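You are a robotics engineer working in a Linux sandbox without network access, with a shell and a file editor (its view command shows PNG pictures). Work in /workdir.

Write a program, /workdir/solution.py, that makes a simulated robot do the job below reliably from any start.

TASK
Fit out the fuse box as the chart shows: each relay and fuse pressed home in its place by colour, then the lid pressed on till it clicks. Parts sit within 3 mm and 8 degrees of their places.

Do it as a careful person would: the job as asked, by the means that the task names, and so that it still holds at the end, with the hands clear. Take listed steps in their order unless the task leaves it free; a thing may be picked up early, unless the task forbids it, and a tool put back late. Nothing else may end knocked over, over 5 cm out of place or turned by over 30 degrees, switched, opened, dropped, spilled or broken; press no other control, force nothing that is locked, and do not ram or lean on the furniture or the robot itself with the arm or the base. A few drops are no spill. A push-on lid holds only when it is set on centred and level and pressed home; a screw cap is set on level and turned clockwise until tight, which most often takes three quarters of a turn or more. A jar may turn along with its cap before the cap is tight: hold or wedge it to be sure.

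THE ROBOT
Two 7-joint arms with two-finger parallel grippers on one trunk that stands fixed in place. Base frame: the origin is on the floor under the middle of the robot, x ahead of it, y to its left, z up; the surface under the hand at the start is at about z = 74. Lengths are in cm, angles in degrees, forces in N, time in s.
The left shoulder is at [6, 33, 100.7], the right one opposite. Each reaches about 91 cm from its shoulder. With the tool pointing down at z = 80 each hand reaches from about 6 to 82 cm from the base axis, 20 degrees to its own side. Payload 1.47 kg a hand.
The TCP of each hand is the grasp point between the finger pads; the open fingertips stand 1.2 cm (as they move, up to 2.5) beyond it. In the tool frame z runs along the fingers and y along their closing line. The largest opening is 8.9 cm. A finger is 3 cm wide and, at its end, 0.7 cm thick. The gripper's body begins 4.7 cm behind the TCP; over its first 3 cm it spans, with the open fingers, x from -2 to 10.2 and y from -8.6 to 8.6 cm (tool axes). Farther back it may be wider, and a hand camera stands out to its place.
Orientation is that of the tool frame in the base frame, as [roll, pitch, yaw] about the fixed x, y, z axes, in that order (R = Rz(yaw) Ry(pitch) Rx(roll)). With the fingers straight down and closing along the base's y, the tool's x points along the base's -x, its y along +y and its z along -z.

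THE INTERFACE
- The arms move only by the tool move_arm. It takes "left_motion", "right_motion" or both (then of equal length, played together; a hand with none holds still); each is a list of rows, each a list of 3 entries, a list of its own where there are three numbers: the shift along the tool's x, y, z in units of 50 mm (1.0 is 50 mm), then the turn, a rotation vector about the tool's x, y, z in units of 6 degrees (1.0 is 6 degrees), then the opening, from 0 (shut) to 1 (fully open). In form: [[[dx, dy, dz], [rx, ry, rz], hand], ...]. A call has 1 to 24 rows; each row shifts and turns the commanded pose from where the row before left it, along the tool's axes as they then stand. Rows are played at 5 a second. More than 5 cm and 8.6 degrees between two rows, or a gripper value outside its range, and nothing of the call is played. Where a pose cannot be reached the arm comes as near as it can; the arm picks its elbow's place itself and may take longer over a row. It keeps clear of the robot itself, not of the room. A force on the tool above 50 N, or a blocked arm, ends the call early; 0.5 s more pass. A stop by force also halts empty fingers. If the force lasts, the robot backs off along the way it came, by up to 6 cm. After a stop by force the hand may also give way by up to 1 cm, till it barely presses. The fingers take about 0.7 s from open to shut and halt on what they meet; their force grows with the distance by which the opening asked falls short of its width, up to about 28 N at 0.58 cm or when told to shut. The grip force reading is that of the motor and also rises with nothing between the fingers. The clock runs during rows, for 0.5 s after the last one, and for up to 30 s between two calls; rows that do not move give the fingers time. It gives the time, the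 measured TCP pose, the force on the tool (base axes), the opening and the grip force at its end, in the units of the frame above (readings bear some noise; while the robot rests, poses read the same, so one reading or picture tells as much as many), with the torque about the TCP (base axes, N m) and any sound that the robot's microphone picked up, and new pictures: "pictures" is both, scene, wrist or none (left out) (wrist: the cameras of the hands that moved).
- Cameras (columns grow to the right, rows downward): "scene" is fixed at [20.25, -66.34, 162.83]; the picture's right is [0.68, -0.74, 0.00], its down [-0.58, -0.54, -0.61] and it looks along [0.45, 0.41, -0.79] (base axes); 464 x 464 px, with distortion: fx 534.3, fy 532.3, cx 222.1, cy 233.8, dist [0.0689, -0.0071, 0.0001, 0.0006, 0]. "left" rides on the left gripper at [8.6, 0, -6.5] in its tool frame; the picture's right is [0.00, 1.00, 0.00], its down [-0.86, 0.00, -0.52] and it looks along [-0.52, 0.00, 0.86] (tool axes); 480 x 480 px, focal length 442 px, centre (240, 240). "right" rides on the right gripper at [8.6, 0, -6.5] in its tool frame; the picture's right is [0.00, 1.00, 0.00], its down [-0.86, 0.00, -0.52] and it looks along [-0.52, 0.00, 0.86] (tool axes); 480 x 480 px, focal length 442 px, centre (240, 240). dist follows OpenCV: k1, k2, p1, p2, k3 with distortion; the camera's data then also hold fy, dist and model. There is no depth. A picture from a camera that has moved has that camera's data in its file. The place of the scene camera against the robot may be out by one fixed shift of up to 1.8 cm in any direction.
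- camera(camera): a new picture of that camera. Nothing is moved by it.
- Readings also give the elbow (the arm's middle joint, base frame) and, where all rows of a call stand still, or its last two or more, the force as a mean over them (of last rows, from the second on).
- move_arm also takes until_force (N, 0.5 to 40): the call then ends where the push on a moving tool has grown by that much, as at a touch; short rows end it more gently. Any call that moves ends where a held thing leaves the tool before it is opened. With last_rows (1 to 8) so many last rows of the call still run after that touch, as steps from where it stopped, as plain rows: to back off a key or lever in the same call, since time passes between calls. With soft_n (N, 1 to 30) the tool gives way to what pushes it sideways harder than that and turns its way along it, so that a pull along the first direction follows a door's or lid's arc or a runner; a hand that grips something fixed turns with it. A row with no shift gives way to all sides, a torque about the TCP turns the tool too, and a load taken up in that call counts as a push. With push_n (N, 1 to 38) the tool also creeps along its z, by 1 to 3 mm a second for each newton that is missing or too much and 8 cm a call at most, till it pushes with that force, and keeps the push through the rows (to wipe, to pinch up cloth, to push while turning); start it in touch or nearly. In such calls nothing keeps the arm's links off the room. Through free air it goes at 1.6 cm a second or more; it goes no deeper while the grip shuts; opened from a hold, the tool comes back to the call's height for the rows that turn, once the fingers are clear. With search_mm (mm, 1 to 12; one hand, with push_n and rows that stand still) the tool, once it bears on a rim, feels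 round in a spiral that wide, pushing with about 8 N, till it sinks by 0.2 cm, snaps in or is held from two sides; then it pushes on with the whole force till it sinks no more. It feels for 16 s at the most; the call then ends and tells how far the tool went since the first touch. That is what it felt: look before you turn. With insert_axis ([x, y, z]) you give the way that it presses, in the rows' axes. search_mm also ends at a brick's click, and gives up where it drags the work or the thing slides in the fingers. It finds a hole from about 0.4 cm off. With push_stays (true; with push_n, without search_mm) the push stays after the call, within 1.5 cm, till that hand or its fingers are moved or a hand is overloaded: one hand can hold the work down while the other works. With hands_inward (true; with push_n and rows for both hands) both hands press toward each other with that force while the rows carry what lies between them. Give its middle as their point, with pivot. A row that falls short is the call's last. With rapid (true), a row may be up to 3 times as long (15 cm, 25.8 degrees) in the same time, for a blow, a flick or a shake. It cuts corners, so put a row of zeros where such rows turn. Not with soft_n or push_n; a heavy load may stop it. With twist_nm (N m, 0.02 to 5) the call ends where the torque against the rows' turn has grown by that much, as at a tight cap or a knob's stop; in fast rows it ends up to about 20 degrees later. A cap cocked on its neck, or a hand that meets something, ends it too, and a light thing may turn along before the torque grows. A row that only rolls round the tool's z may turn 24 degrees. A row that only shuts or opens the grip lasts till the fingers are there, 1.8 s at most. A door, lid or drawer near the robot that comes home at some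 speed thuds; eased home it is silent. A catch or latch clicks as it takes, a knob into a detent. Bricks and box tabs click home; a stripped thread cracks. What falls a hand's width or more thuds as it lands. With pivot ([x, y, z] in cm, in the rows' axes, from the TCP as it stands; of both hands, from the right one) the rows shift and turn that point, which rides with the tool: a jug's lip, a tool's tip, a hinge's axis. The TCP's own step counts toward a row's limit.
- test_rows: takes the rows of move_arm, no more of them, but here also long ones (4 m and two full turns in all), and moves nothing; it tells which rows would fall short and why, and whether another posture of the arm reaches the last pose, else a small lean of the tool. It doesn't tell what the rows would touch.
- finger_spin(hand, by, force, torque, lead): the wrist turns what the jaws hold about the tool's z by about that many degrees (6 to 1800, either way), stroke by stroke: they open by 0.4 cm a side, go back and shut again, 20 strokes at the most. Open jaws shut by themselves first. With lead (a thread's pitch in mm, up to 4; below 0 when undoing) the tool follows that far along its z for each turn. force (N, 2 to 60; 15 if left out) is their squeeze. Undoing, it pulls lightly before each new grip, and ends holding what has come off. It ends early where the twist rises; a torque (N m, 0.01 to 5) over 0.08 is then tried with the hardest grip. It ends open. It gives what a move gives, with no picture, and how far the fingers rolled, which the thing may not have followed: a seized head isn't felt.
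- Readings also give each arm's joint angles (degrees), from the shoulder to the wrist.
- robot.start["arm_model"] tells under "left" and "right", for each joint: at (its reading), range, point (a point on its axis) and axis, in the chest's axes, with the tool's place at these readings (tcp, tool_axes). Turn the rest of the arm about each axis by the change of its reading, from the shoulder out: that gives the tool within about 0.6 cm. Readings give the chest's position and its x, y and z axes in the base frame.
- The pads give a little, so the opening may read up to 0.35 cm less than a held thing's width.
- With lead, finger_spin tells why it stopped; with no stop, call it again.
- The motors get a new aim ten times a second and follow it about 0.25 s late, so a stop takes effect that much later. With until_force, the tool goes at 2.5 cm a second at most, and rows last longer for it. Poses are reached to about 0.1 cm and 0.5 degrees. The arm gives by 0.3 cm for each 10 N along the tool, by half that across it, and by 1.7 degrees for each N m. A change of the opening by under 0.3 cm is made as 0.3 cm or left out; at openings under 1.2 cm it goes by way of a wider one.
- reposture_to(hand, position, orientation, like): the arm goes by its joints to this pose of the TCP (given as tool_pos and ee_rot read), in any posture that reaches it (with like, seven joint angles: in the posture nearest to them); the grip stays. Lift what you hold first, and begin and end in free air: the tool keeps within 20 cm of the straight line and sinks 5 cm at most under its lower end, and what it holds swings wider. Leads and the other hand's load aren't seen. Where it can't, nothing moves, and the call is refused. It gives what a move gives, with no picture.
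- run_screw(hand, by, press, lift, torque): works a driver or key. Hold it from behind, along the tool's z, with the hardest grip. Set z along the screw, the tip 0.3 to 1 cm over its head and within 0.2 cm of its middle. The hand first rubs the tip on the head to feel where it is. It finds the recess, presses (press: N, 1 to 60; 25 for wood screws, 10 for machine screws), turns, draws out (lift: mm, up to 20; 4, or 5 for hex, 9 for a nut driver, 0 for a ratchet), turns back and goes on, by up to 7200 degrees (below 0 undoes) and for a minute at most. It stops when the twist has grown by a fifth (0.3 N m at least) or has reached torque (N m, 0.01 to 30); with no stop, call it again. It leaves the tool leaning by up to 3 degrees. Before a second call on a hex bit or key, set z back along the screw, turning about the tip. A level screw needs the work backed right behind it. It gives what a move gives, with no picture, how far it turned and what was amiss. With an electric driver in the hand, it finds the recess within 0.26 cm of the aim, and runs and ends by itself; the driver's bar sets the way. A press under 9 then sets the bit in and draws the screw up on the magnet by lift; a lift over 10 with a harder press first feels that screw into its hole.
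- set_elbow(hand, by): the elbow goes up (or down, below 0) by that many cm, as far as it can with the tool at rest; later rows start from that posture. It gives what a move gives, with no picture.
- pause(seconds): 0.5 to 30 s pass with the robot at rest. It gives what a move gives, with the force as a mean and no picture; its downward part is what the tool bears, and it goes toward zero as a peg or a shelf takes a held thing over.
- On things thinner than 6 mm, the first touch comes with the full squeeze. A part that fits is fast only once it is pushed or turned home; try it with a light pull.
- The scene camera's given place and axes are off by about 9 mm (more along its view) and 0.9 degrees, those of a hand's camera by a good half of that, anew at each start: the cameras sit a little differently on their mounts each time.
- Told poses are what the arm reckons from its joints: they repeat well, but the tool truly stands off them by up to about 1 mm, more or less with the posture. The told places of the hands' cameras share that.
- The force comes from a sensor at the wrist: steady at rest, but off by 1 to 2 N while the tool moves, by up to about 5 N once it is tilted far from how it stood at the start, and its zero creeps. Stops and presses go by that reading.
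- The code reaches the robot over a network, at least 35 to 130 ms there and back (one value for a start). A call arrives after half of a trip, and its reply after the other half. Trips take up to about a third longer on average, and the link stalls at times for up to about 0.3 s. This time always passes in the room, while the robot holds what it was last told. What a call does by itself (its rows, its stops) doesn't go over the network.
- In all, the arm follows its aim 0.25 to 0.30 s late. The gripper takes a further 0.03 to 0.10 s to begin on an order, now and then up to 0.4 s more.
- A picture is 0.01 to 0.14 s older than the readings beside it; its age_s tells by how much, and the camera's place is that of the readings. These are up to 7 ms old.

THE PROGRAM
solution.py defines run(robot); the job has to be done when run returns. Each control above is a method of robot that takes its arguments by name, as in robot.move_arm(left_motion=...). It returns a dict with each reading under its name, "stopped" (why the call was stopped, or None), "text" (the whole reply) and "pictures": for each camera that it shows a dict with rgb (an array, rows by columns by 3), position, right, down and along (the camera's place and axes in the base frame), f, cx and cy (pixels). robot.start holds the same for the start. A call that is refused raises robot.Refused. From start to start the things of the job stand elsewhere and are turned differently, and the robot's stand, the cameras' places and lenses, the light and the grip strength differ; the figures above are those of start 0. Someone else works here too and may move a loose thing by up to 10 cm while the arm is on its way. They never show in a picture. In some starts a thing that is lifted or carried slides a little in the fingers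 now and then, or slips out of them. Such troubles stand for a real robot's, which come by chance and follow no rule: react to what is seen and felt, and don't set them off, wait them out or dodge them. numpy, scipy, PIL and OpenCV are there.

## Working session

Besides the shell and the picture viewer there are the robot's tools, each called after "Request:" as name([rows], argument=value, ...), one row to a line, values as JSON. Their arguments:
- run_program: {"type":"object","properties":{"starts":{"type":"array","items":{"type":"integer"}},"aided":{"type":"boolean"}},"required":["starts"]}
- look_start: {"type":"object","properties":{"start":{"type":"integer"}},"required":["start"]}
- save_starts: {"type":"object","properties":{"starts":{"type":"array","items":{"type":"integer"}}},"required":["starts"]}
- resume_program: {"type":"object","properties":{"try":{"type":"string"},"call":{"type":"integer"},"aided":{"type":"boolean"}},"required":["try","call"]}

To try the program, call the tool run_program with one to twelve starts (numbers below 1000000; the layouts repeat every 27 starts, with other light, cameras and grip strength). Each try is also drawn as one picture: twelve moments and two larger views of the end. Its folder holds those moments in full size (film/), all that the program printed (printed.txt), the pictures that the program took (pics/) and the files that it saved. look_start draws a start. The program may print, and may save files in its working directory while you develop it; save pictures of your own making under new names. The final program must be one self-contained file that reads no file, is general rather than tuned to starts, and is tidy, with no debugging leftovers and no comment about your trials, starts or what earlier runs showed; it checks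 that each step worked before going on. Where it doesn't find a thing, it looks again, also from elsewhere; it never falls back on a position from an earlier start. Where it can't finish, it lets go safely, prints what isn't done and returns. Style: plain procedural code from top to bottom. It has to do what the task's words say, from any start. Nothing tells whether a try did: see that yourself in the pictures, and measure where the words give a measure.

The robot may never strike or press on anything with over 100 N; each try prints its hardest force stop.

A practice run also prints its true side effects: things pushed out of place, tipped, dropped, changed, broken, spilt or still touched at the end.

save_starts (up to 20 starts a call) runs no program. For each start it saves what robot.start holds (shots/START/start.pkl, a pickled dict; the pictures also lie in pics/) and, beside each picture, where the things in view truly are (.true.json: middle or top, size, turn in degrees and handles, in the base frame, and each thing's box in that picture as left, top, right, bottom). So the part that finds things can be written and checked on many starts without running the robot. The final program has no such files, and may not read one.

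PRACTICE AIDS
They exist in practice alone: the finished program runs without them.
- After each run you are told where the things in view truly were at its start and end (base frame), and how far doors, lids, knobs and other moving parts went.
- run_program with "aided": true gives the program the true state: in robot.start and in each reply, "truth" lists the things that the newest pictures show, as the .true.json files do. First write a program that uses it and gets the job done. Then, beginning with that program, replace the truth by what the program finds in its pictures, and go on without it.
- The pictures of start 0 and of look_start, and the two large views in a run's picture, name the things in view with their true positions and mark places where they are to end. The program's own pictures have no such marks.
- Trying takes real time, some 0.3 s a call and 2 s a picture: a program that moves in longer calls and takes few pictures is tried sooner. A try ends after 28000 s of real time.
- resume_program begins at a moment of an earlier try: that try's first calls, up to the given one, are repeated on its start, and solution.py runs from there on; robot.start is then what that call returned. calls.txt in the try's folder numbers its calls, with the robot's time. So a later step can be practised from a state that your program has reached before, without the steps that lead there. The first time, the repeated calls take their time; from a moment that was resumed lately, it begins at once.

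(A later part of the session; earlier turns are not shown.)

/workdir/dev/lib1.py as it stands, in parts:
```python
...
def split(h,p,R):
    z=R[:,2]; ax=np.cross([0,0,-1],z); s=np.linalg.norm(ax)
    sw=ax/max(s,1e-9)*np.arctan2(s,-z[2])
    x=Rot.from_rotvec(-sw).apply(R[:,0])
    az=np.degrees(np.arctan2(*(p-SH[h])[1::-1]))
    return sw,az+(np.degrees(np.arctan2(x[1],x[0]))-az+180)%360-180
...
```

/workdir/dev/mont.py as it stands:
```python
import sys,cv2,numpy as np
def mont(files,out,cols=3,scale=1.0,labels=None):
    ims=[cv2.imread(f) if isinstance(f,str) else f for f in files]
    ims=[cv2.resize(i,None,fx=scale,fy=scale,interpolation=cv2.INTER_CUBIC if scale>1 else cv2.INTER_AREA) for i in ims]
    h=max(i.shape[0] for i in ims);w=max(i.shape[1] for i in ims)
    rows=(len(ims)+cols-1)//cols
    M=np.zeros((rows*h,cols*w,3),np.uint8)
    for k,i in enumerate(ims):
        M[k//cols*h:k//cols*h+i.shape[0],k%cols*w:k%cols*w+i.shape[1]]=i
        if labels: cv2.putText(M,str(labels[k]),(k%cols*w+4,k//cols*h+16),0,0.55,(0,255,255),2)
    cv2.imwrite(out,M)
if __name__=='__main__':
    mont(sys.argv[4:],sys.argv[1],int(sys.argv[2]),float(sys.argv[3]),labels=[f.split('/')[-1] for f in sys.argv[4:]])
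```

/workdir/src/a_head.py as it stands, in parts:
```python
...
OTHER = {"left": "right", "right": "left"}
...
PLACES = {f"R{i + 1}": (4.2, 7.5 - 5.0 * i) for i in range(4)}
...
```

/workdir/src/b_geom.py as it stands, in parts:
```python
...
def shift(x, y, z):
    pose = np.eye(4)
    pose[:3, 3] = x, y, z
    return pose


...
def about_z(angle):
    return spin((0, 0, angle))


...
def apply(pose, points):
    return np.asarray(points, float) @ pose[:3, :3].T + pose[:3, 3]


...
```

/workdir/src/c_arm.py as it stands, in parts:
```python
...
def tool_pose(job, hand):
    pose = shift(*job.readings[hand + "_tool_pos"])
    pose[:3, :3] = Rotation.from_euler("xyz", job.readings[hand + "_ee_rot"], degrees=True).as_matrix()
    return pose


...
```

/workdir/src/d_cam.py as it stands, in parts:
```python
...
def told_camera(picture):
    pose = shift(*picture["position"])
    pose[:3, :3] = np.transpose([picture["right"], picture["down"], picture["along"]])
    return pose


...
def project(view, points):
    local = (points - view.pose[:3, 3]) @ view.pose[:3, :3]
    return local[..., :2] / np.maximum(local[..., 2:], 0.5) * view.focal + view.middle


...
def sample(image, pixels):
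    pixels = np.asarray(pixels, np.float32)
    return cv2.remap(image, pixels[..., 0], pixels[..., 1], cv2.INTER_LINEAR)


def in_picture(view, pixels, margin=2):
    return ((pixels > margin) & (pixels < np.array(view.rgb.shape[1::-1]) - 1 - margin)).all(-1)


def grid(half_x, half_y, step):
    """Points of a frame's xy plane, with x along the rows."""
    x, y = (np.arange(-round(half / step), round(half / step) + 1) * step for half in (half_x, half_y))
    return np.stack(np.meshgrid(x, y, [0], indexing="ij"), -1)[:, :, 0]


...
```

```bash
cd /workdir; cat > dev/data.py <<'E'
import pickle,glob,re
def load():
    return {int(re.search(r'start(\d+)',f).group(1)):pickle.load(open(f,'rb')) for f in sorted(glob.glob('/workdir/runs/*/data.pkl'))}
E
python3 - <<'E'
import sys; sys.path.insert(0,'dev')
from mont import mont; from data import load
D=load()
ims=[];lab=[]
for s,d in D.items():
    for t,v in d['close']:
        if ('relay' in t['name'] and s in (16,14,17,7)) or t['tilt'] not in (87,90,0) or (s in(12,7) and 'blue' in t['name']):
            ims.append(v['rgb'][140:340,140:340,::-1].copy());lab.append(f"{s} t{t['tilt']}")
mont(ims,'v/a.png',7,1.25,lab)
mont([D[s][k]['rgb'][...,::-1].copy() for s in (14,25) for k in ('chart','lid','rack')]+[v['rgb'][...,::-1].copy() for v in D[21]['survey']],'v/b.png',6,.65)
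E
```

```text
(no output)
```

View /workdir/v/a.png

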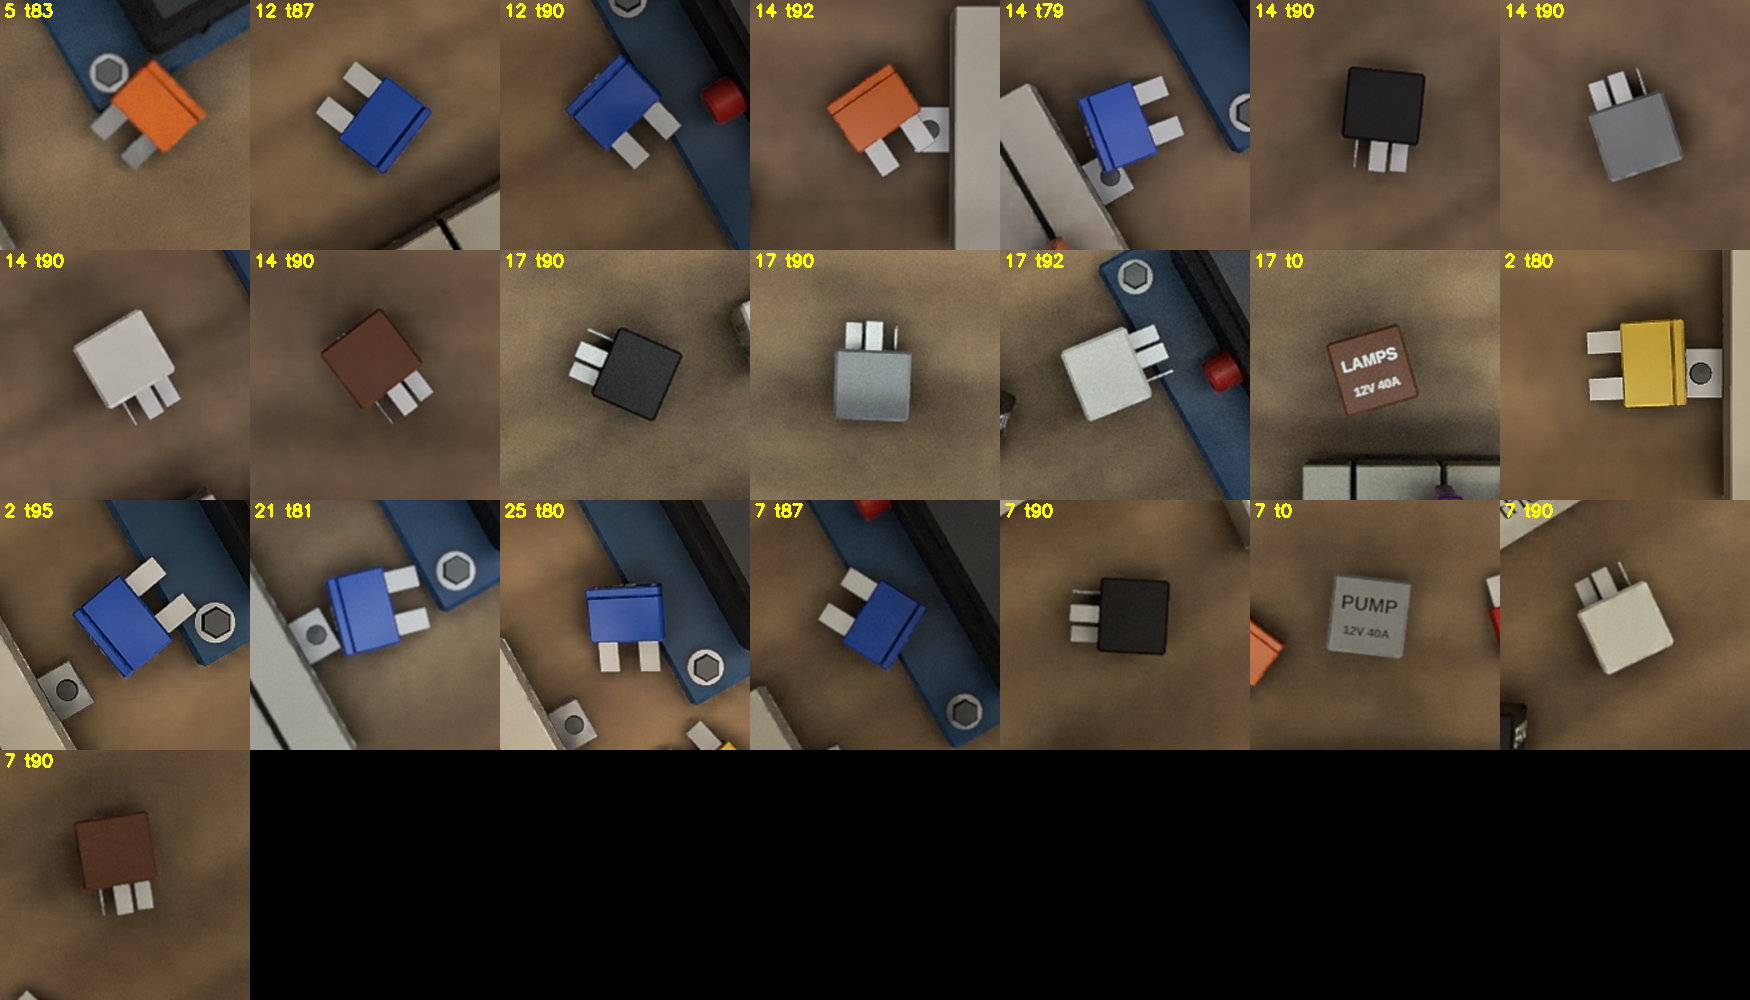

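View /workdir/v/b.png

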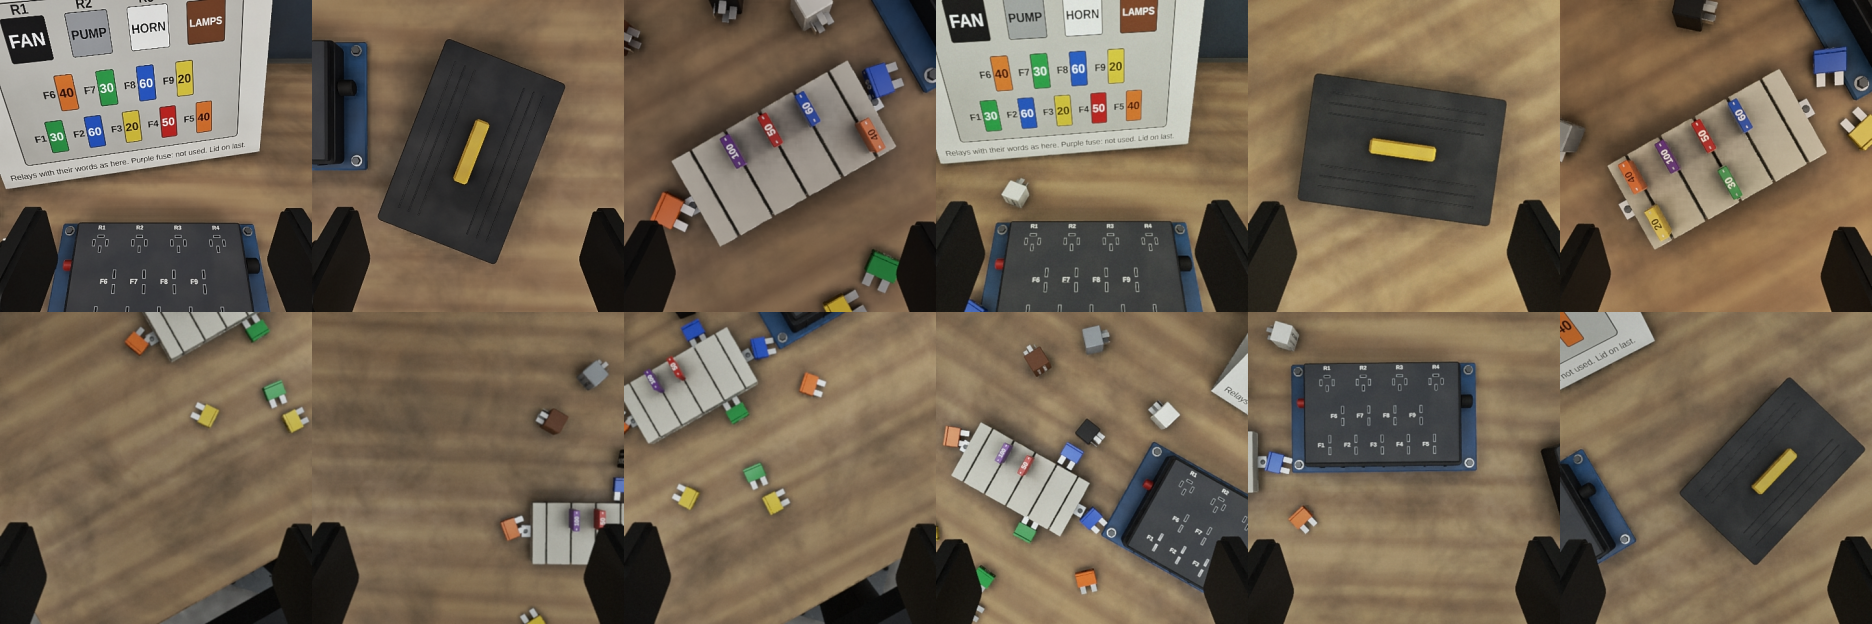

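```bash
cd /workdir; cat > dev/env.py <<'E'
import sys,glob,pickle,json,os
sys.path.insert(0,'/workdir/dev')
from mont import mont
from data import load
for f in sorted(glob.glob('/workdir/src/*.py')): exec(compile(open(f).read(),f,'exec'))
np.set_printoptions(precision=2,suppress=True,linewidth=180)
def unpack(v,mount=None):
    v=SimpleNamespace(**v);v.rgb=v.rgb.astype(np.float32)
    if mount is not None: v.pose=v.told@mount[v.hand]
    if 'develop' in globals(): develop(v)
    return v
def bgr(v): return np.ascontiguousarray(v.rgb[...,::-1].astype(np.uint8))
def shotview(i,h):
    s=pickle.load(open(f'/workdir/shots/{i}/start.pkl','rb'));p=s['pictures'][h]
    return unpack(dict(hand=h,rgb=p['rgb'],told=told_camera(p),pose=told_camera(p),focal=p['f'],middle=np.array([239.5,239.5]),tool=tool_pose(SimpleNamespace(readings=s),h),opening=8.9)),json.load(open(f'/workdir/shots/{i}/pics/000_{h}.true.json'))['things']
E
cat > dev/col.py <<'E'
from env import *
D=load()
def wood(rgb):
    p=rgb[::4,::4].reshape(-1,3)+4;l=np.log(p);a=l[:,0]-l[:,1];b=l[:,1]-l[:,2]
    m=(a>.05)&(a<.55)&(b>.12)&(b<.75)&(a+b>.3)&(p[:,0]>60)
    return np.median(p[m],0)
P=[];W=[]
def add(v,name,px,r):
    x,y=np.round(px).astype(int);w=wood(v.rgb);W.append(w)
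    c=np.median(v.rgb[y-r:y+r+1,x-r:x+r+1].reshape(-1,3),0)+4
    P.append((name,np.log(c/w)))
for s,d in D.items():
    for t,v in d['close']:
        v=unpack(v);add(v,t['name'].split()[0],project(v,np.array(t['centre'])),8)
        for k in range(12):
            add(v,'wood',np.random.uniform(60,330,2),0)
    for v in d['survey']:
        v=unpack(v,d['mount'])
        for n,p in [(t['name'].split()[0],t['centre']) for t in d['truth'] if t['name'].endswith(('fuse','relay')) and t['tilt']>5]+[('plate',apply(d['box'],(-2,12,-4))),('boxtop',apply(d['box'],(2,0,0))),('rack',apply(d['box'],(-6.5,26.7,-2.7)))]:
            px=project(v,np.array(p))
            if in_picture(v,px,20) and px[1]<330: add(v,n,px,2)
for i in range(40):
    for h in OTHER:
        v,T=shotview(i,h)
        for t in T:
            if 'box' in t and t['name'].endswith('relay') and t['box'][3]<470 and 100<t['box'][0]<350: add(v,t['name'].split()[0],np.reshape(t['box'],(2,2)).mean(0),4)
W=np.array(W);print(np.percentile(np.c_[W,np.log(W[:,0]/W[:,1]),np.log(W[:,1]/W[:,2])],[0,5,50,95,100],axis=0))
C=dict(wood=(90,140,180),green=(0,200,0),blue=(255,60,0),yellow=(0,220,220),red=(0,0,255),orange=(0,130,255),black=(0,0,0),grey=(128,128,128),white=(255,0,255),brown=(20,50,110),plate=(200,200,0),boxtop=(90,0,90),rack=(0,100,0))
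im=np.full((700,1500,3),255,np.uint8)
for g in np.arange(-2,2.1,.5):
    for o in (300,1050): cv2.line(im,(int(o+g*220),0),(int(o+g*220),700),(200,200,200) if g else (0,0,0))
    cv2.line(im,(0,int(330-g*220)),(1500,int(330-g*220)),(200,200,200) if g else (0,0,0))
for n,l in P:
    cv2.circle(im,(int(300+(l[0]-l[1])*220),int(330-(l[1]-l[2])*220)),3 if n!='wood' else 1,C[n],-1)
    cv2.circle(im,(int(1050+(l[0]-l[1])*220),int(330-(l[0])*220)),3 if n!='wood' else 1,C[n],-1)
cv2.imwrite('v/a.png',im)
for n in C:
    L=np.array([l for m,l in P if m==n]);F=np.c_[L[:,0]-L[:,1],L[:,1]-L[:,2],L[:,0],L[:,1]]
    print(n,len(L),*np.percentile(F,[3,50,97],axis=0).T)
E
python3 dev/col.py
```

```text
[[ 90.    75.    56.     0.13   0.23]
 [101.    81.    59.     0.16   0.24]
 [119.    96.    71.     0.22   0.29]
 [151.   123.    93.     0.26   0.35]
 [188.   155.   113.     0.44   0.45]]
wood 936 [-0.53 -0.01  0.03] [-0.53 -0.    0.06] [-1.17 -0.01  0.4 ] [-0.79 -0.01  0.55]
green 30 [-1.18 -0.91 -0.73] [0.15 0.26 0.4 ] [-0.97 -0.66 -0.33] [0.18 0.25 0.4 ]
blue 29 [-0.84 -0.62 -0.41] [-1.06 -0.98 -0.66] [-1.24 -0.88 -0.25] [-0.42 -0.18  0.17]
yellow 29 [-0.12 -0.09 -0.05] [0.42 0.58 0.76] [0.28 0.38 0.48] [0.38 0.47 0.56]
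red 7 [0.78 1.07 1.32] [-0.24 -0.2  -0.14] [0.25 0.32 0.43] [-1.06 -0.75 -0.39]
orange 35 [0.18 0.34 0.49] [0.07 0.25 0.57] [0.31 0.42 0.56] [-0.1   0.1   0.27]
black 49 [-0.21 -0.18 -0.08] [-0.32 -0.25 -0.15] [-1.79 -1.29 -0.89] [-1.71 -1.12 -0.7 ]
grey 58 [-0.23 -0.22 -0.19] [-0.29 -0.27 -0.25] [-0.44 -0.    0.12] [-0.25  0.22  0.34]
white 40 [-0.21 -0.19 -0.16] [-0.27 -0.23 -0.19] [0.09 0.4  0.58] [0.24 0.59 0.75]
brown 58 [0.1  0.24 0.36] [-0.01  0.09  0.28] [-0.74 -0.35 -0.14] [-1.08 -0.6  -0.32]
plate 18 [-0.62 -0.43 -0.19] [-0.62 -0.51 -0.28] [-1.68 -1.09 -0.78] [-1.15 -0.66 -0.47]
boxtop 13 [-0.23 -0.2  -0.15] [-0.3  -0.29 -0.2 ] [-1.59 -0.74 -0.71] [-1.43 -0.55 -0.5 ]
rack 19 [-0.18 -0.16 -0.15] [-0.21 -0.19 -0.16] [0.09 0.22 0.31] [0.25 0.38 0.48]
```

View /workdir/v/a.png

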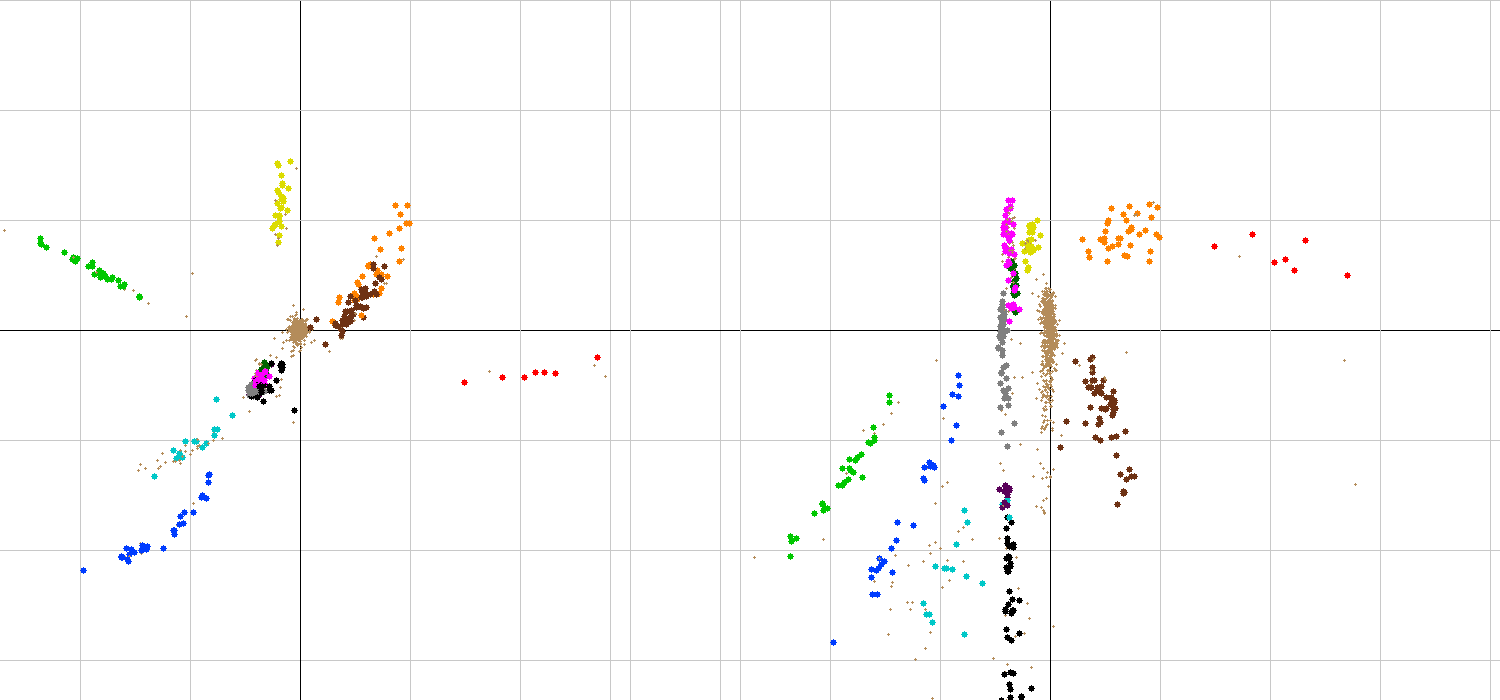

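```bash
cd /workdir; cat > dev/meas.py <<'E'
from env import *
D=load()
def rect(v,pose,hx,hy,st=.04):
    im=sample(v.rgb,project(v,apply(pose,grid(hx,hy,st))))[::-1,::-1,::-1].astype(np.uint8).copy()
    for k in range(-int(hx),int(hx)+1):
        for j in range(-int(hy),int(hy)+1): cv2.circle(im,(round((hy-j)/st),round((hx-k)/st)),2 if k%5==0 and j%5==0 else 1,(0,255,0),-1)
    return im
d=D[5];t={x['name']:x for x in d['truth']}
lid=shift(*t['fuse box lid']['centre'][:2],78.7)@about_z(t['fuse box lid']['yaw']+90)
ims=[rect(unpack(d['survey'][4],d['mount']),d['box']@shift(0,0,-4),10,15),rect(unpack(d['rack']),d['box']@shift(-6.5,28.5,-2.7),10,15),rect(unpack(d['lid']),lid,10,15)]
R=[]
for s in (17,7):
    for t,v in D[s]['close']:
        if t['tilt']==0: R.append(rect(unpack(v),shift(*t['centre'][:2],77.7)@about_z(t['yaw']-90),2.5,2.5,.0134));print(t)
for t,v in D[5]['close']:
    if t['name'] in('green fuse','black relay'): R.append(rect(unpack(v),shift(*t['centre'][:2],t['foot_top_z'][1]-.2*('fuse' in t['name']))@about_z(t['yaw']-90),2.5,2.5,.0134))
ims.append(np.vstack([np.hstack(R[:2]),np.hstack(R[2:])]))
mont(ims,'v/a.png',2,1)
# chart patches
obs=[]
for s,d in D.items():
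    v=unpack(d['chart']);c=[t for t in d['truth'] if 'chart' in t['name']][0]
    P=shift(*c['centre'][:2],74)@about_z(c['yaw']+90)
    hsv=cv2.cvtColor(v.rgb.astype(np.uint8),cv2.COLOR_RGB2HSV)
    m=((hsv[...,1]>140)&(hsv[...,2]>90)).astype(np.uint8);m[260:]=0
    m=cv2.morphologyEx(m,cv2.MORPH_CLOSE,np.ones((7,7)))
    B=[cv2.moments(cv2.convexHull(k)) for k in cv2.findContours(m,0,1)[0]];B=np.array([(b['m10']/b['m00'],b['m01']/b['m00']) for b in B if 600<b['m00']<1800])
    obs.append((v,P,B))
def model(x):
    return np.array([(x[0]+(px+4.4)/4*x[1],x[2]+py*x[3],x[4]+(px+4.4)/4*x[5]) for n,(px,py) in PLACES.items() if n[0]=='F'])
def f(x):
    r=[]
    for v,P,B in obs:
        if len(B)<9: continue
        q=project(v,apply(P,model(x)));dd=q[:,None]-B[None];r.append(dd[np.arange(9),np.linalg.norm(dd,axis=2).argmin(1)].ravel())
    return np.concatenate(r)
s=least_squares(f,[-6,3,0,1.5,6.5,5.3],loss='soft_l1');print(s.x,np.median(abs(s.fun)),len(s.fun))
E
python3 dev/meas.py
```

```text
{'name': 'brown relay', 'centre': [69.8, 20.0, 75.9], 'size': [2.8, 2.8, 3.7], 'yaw': 106.0, 'tilt': 0, 'foot_top_z': [74.0, 77.7]}
{'name': 'grey relay', 'centre': [68.3, 22.9, 75.9], 'size': [2.8, 2.8, 3.7], 'yaw': 83.0, 'tilt': 0, 'foot_top_z': [74.0, 77.7]}
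[-5.96  3.09 -0.07  1.56  7.3   5.46] 0.5986163091732948 126
```

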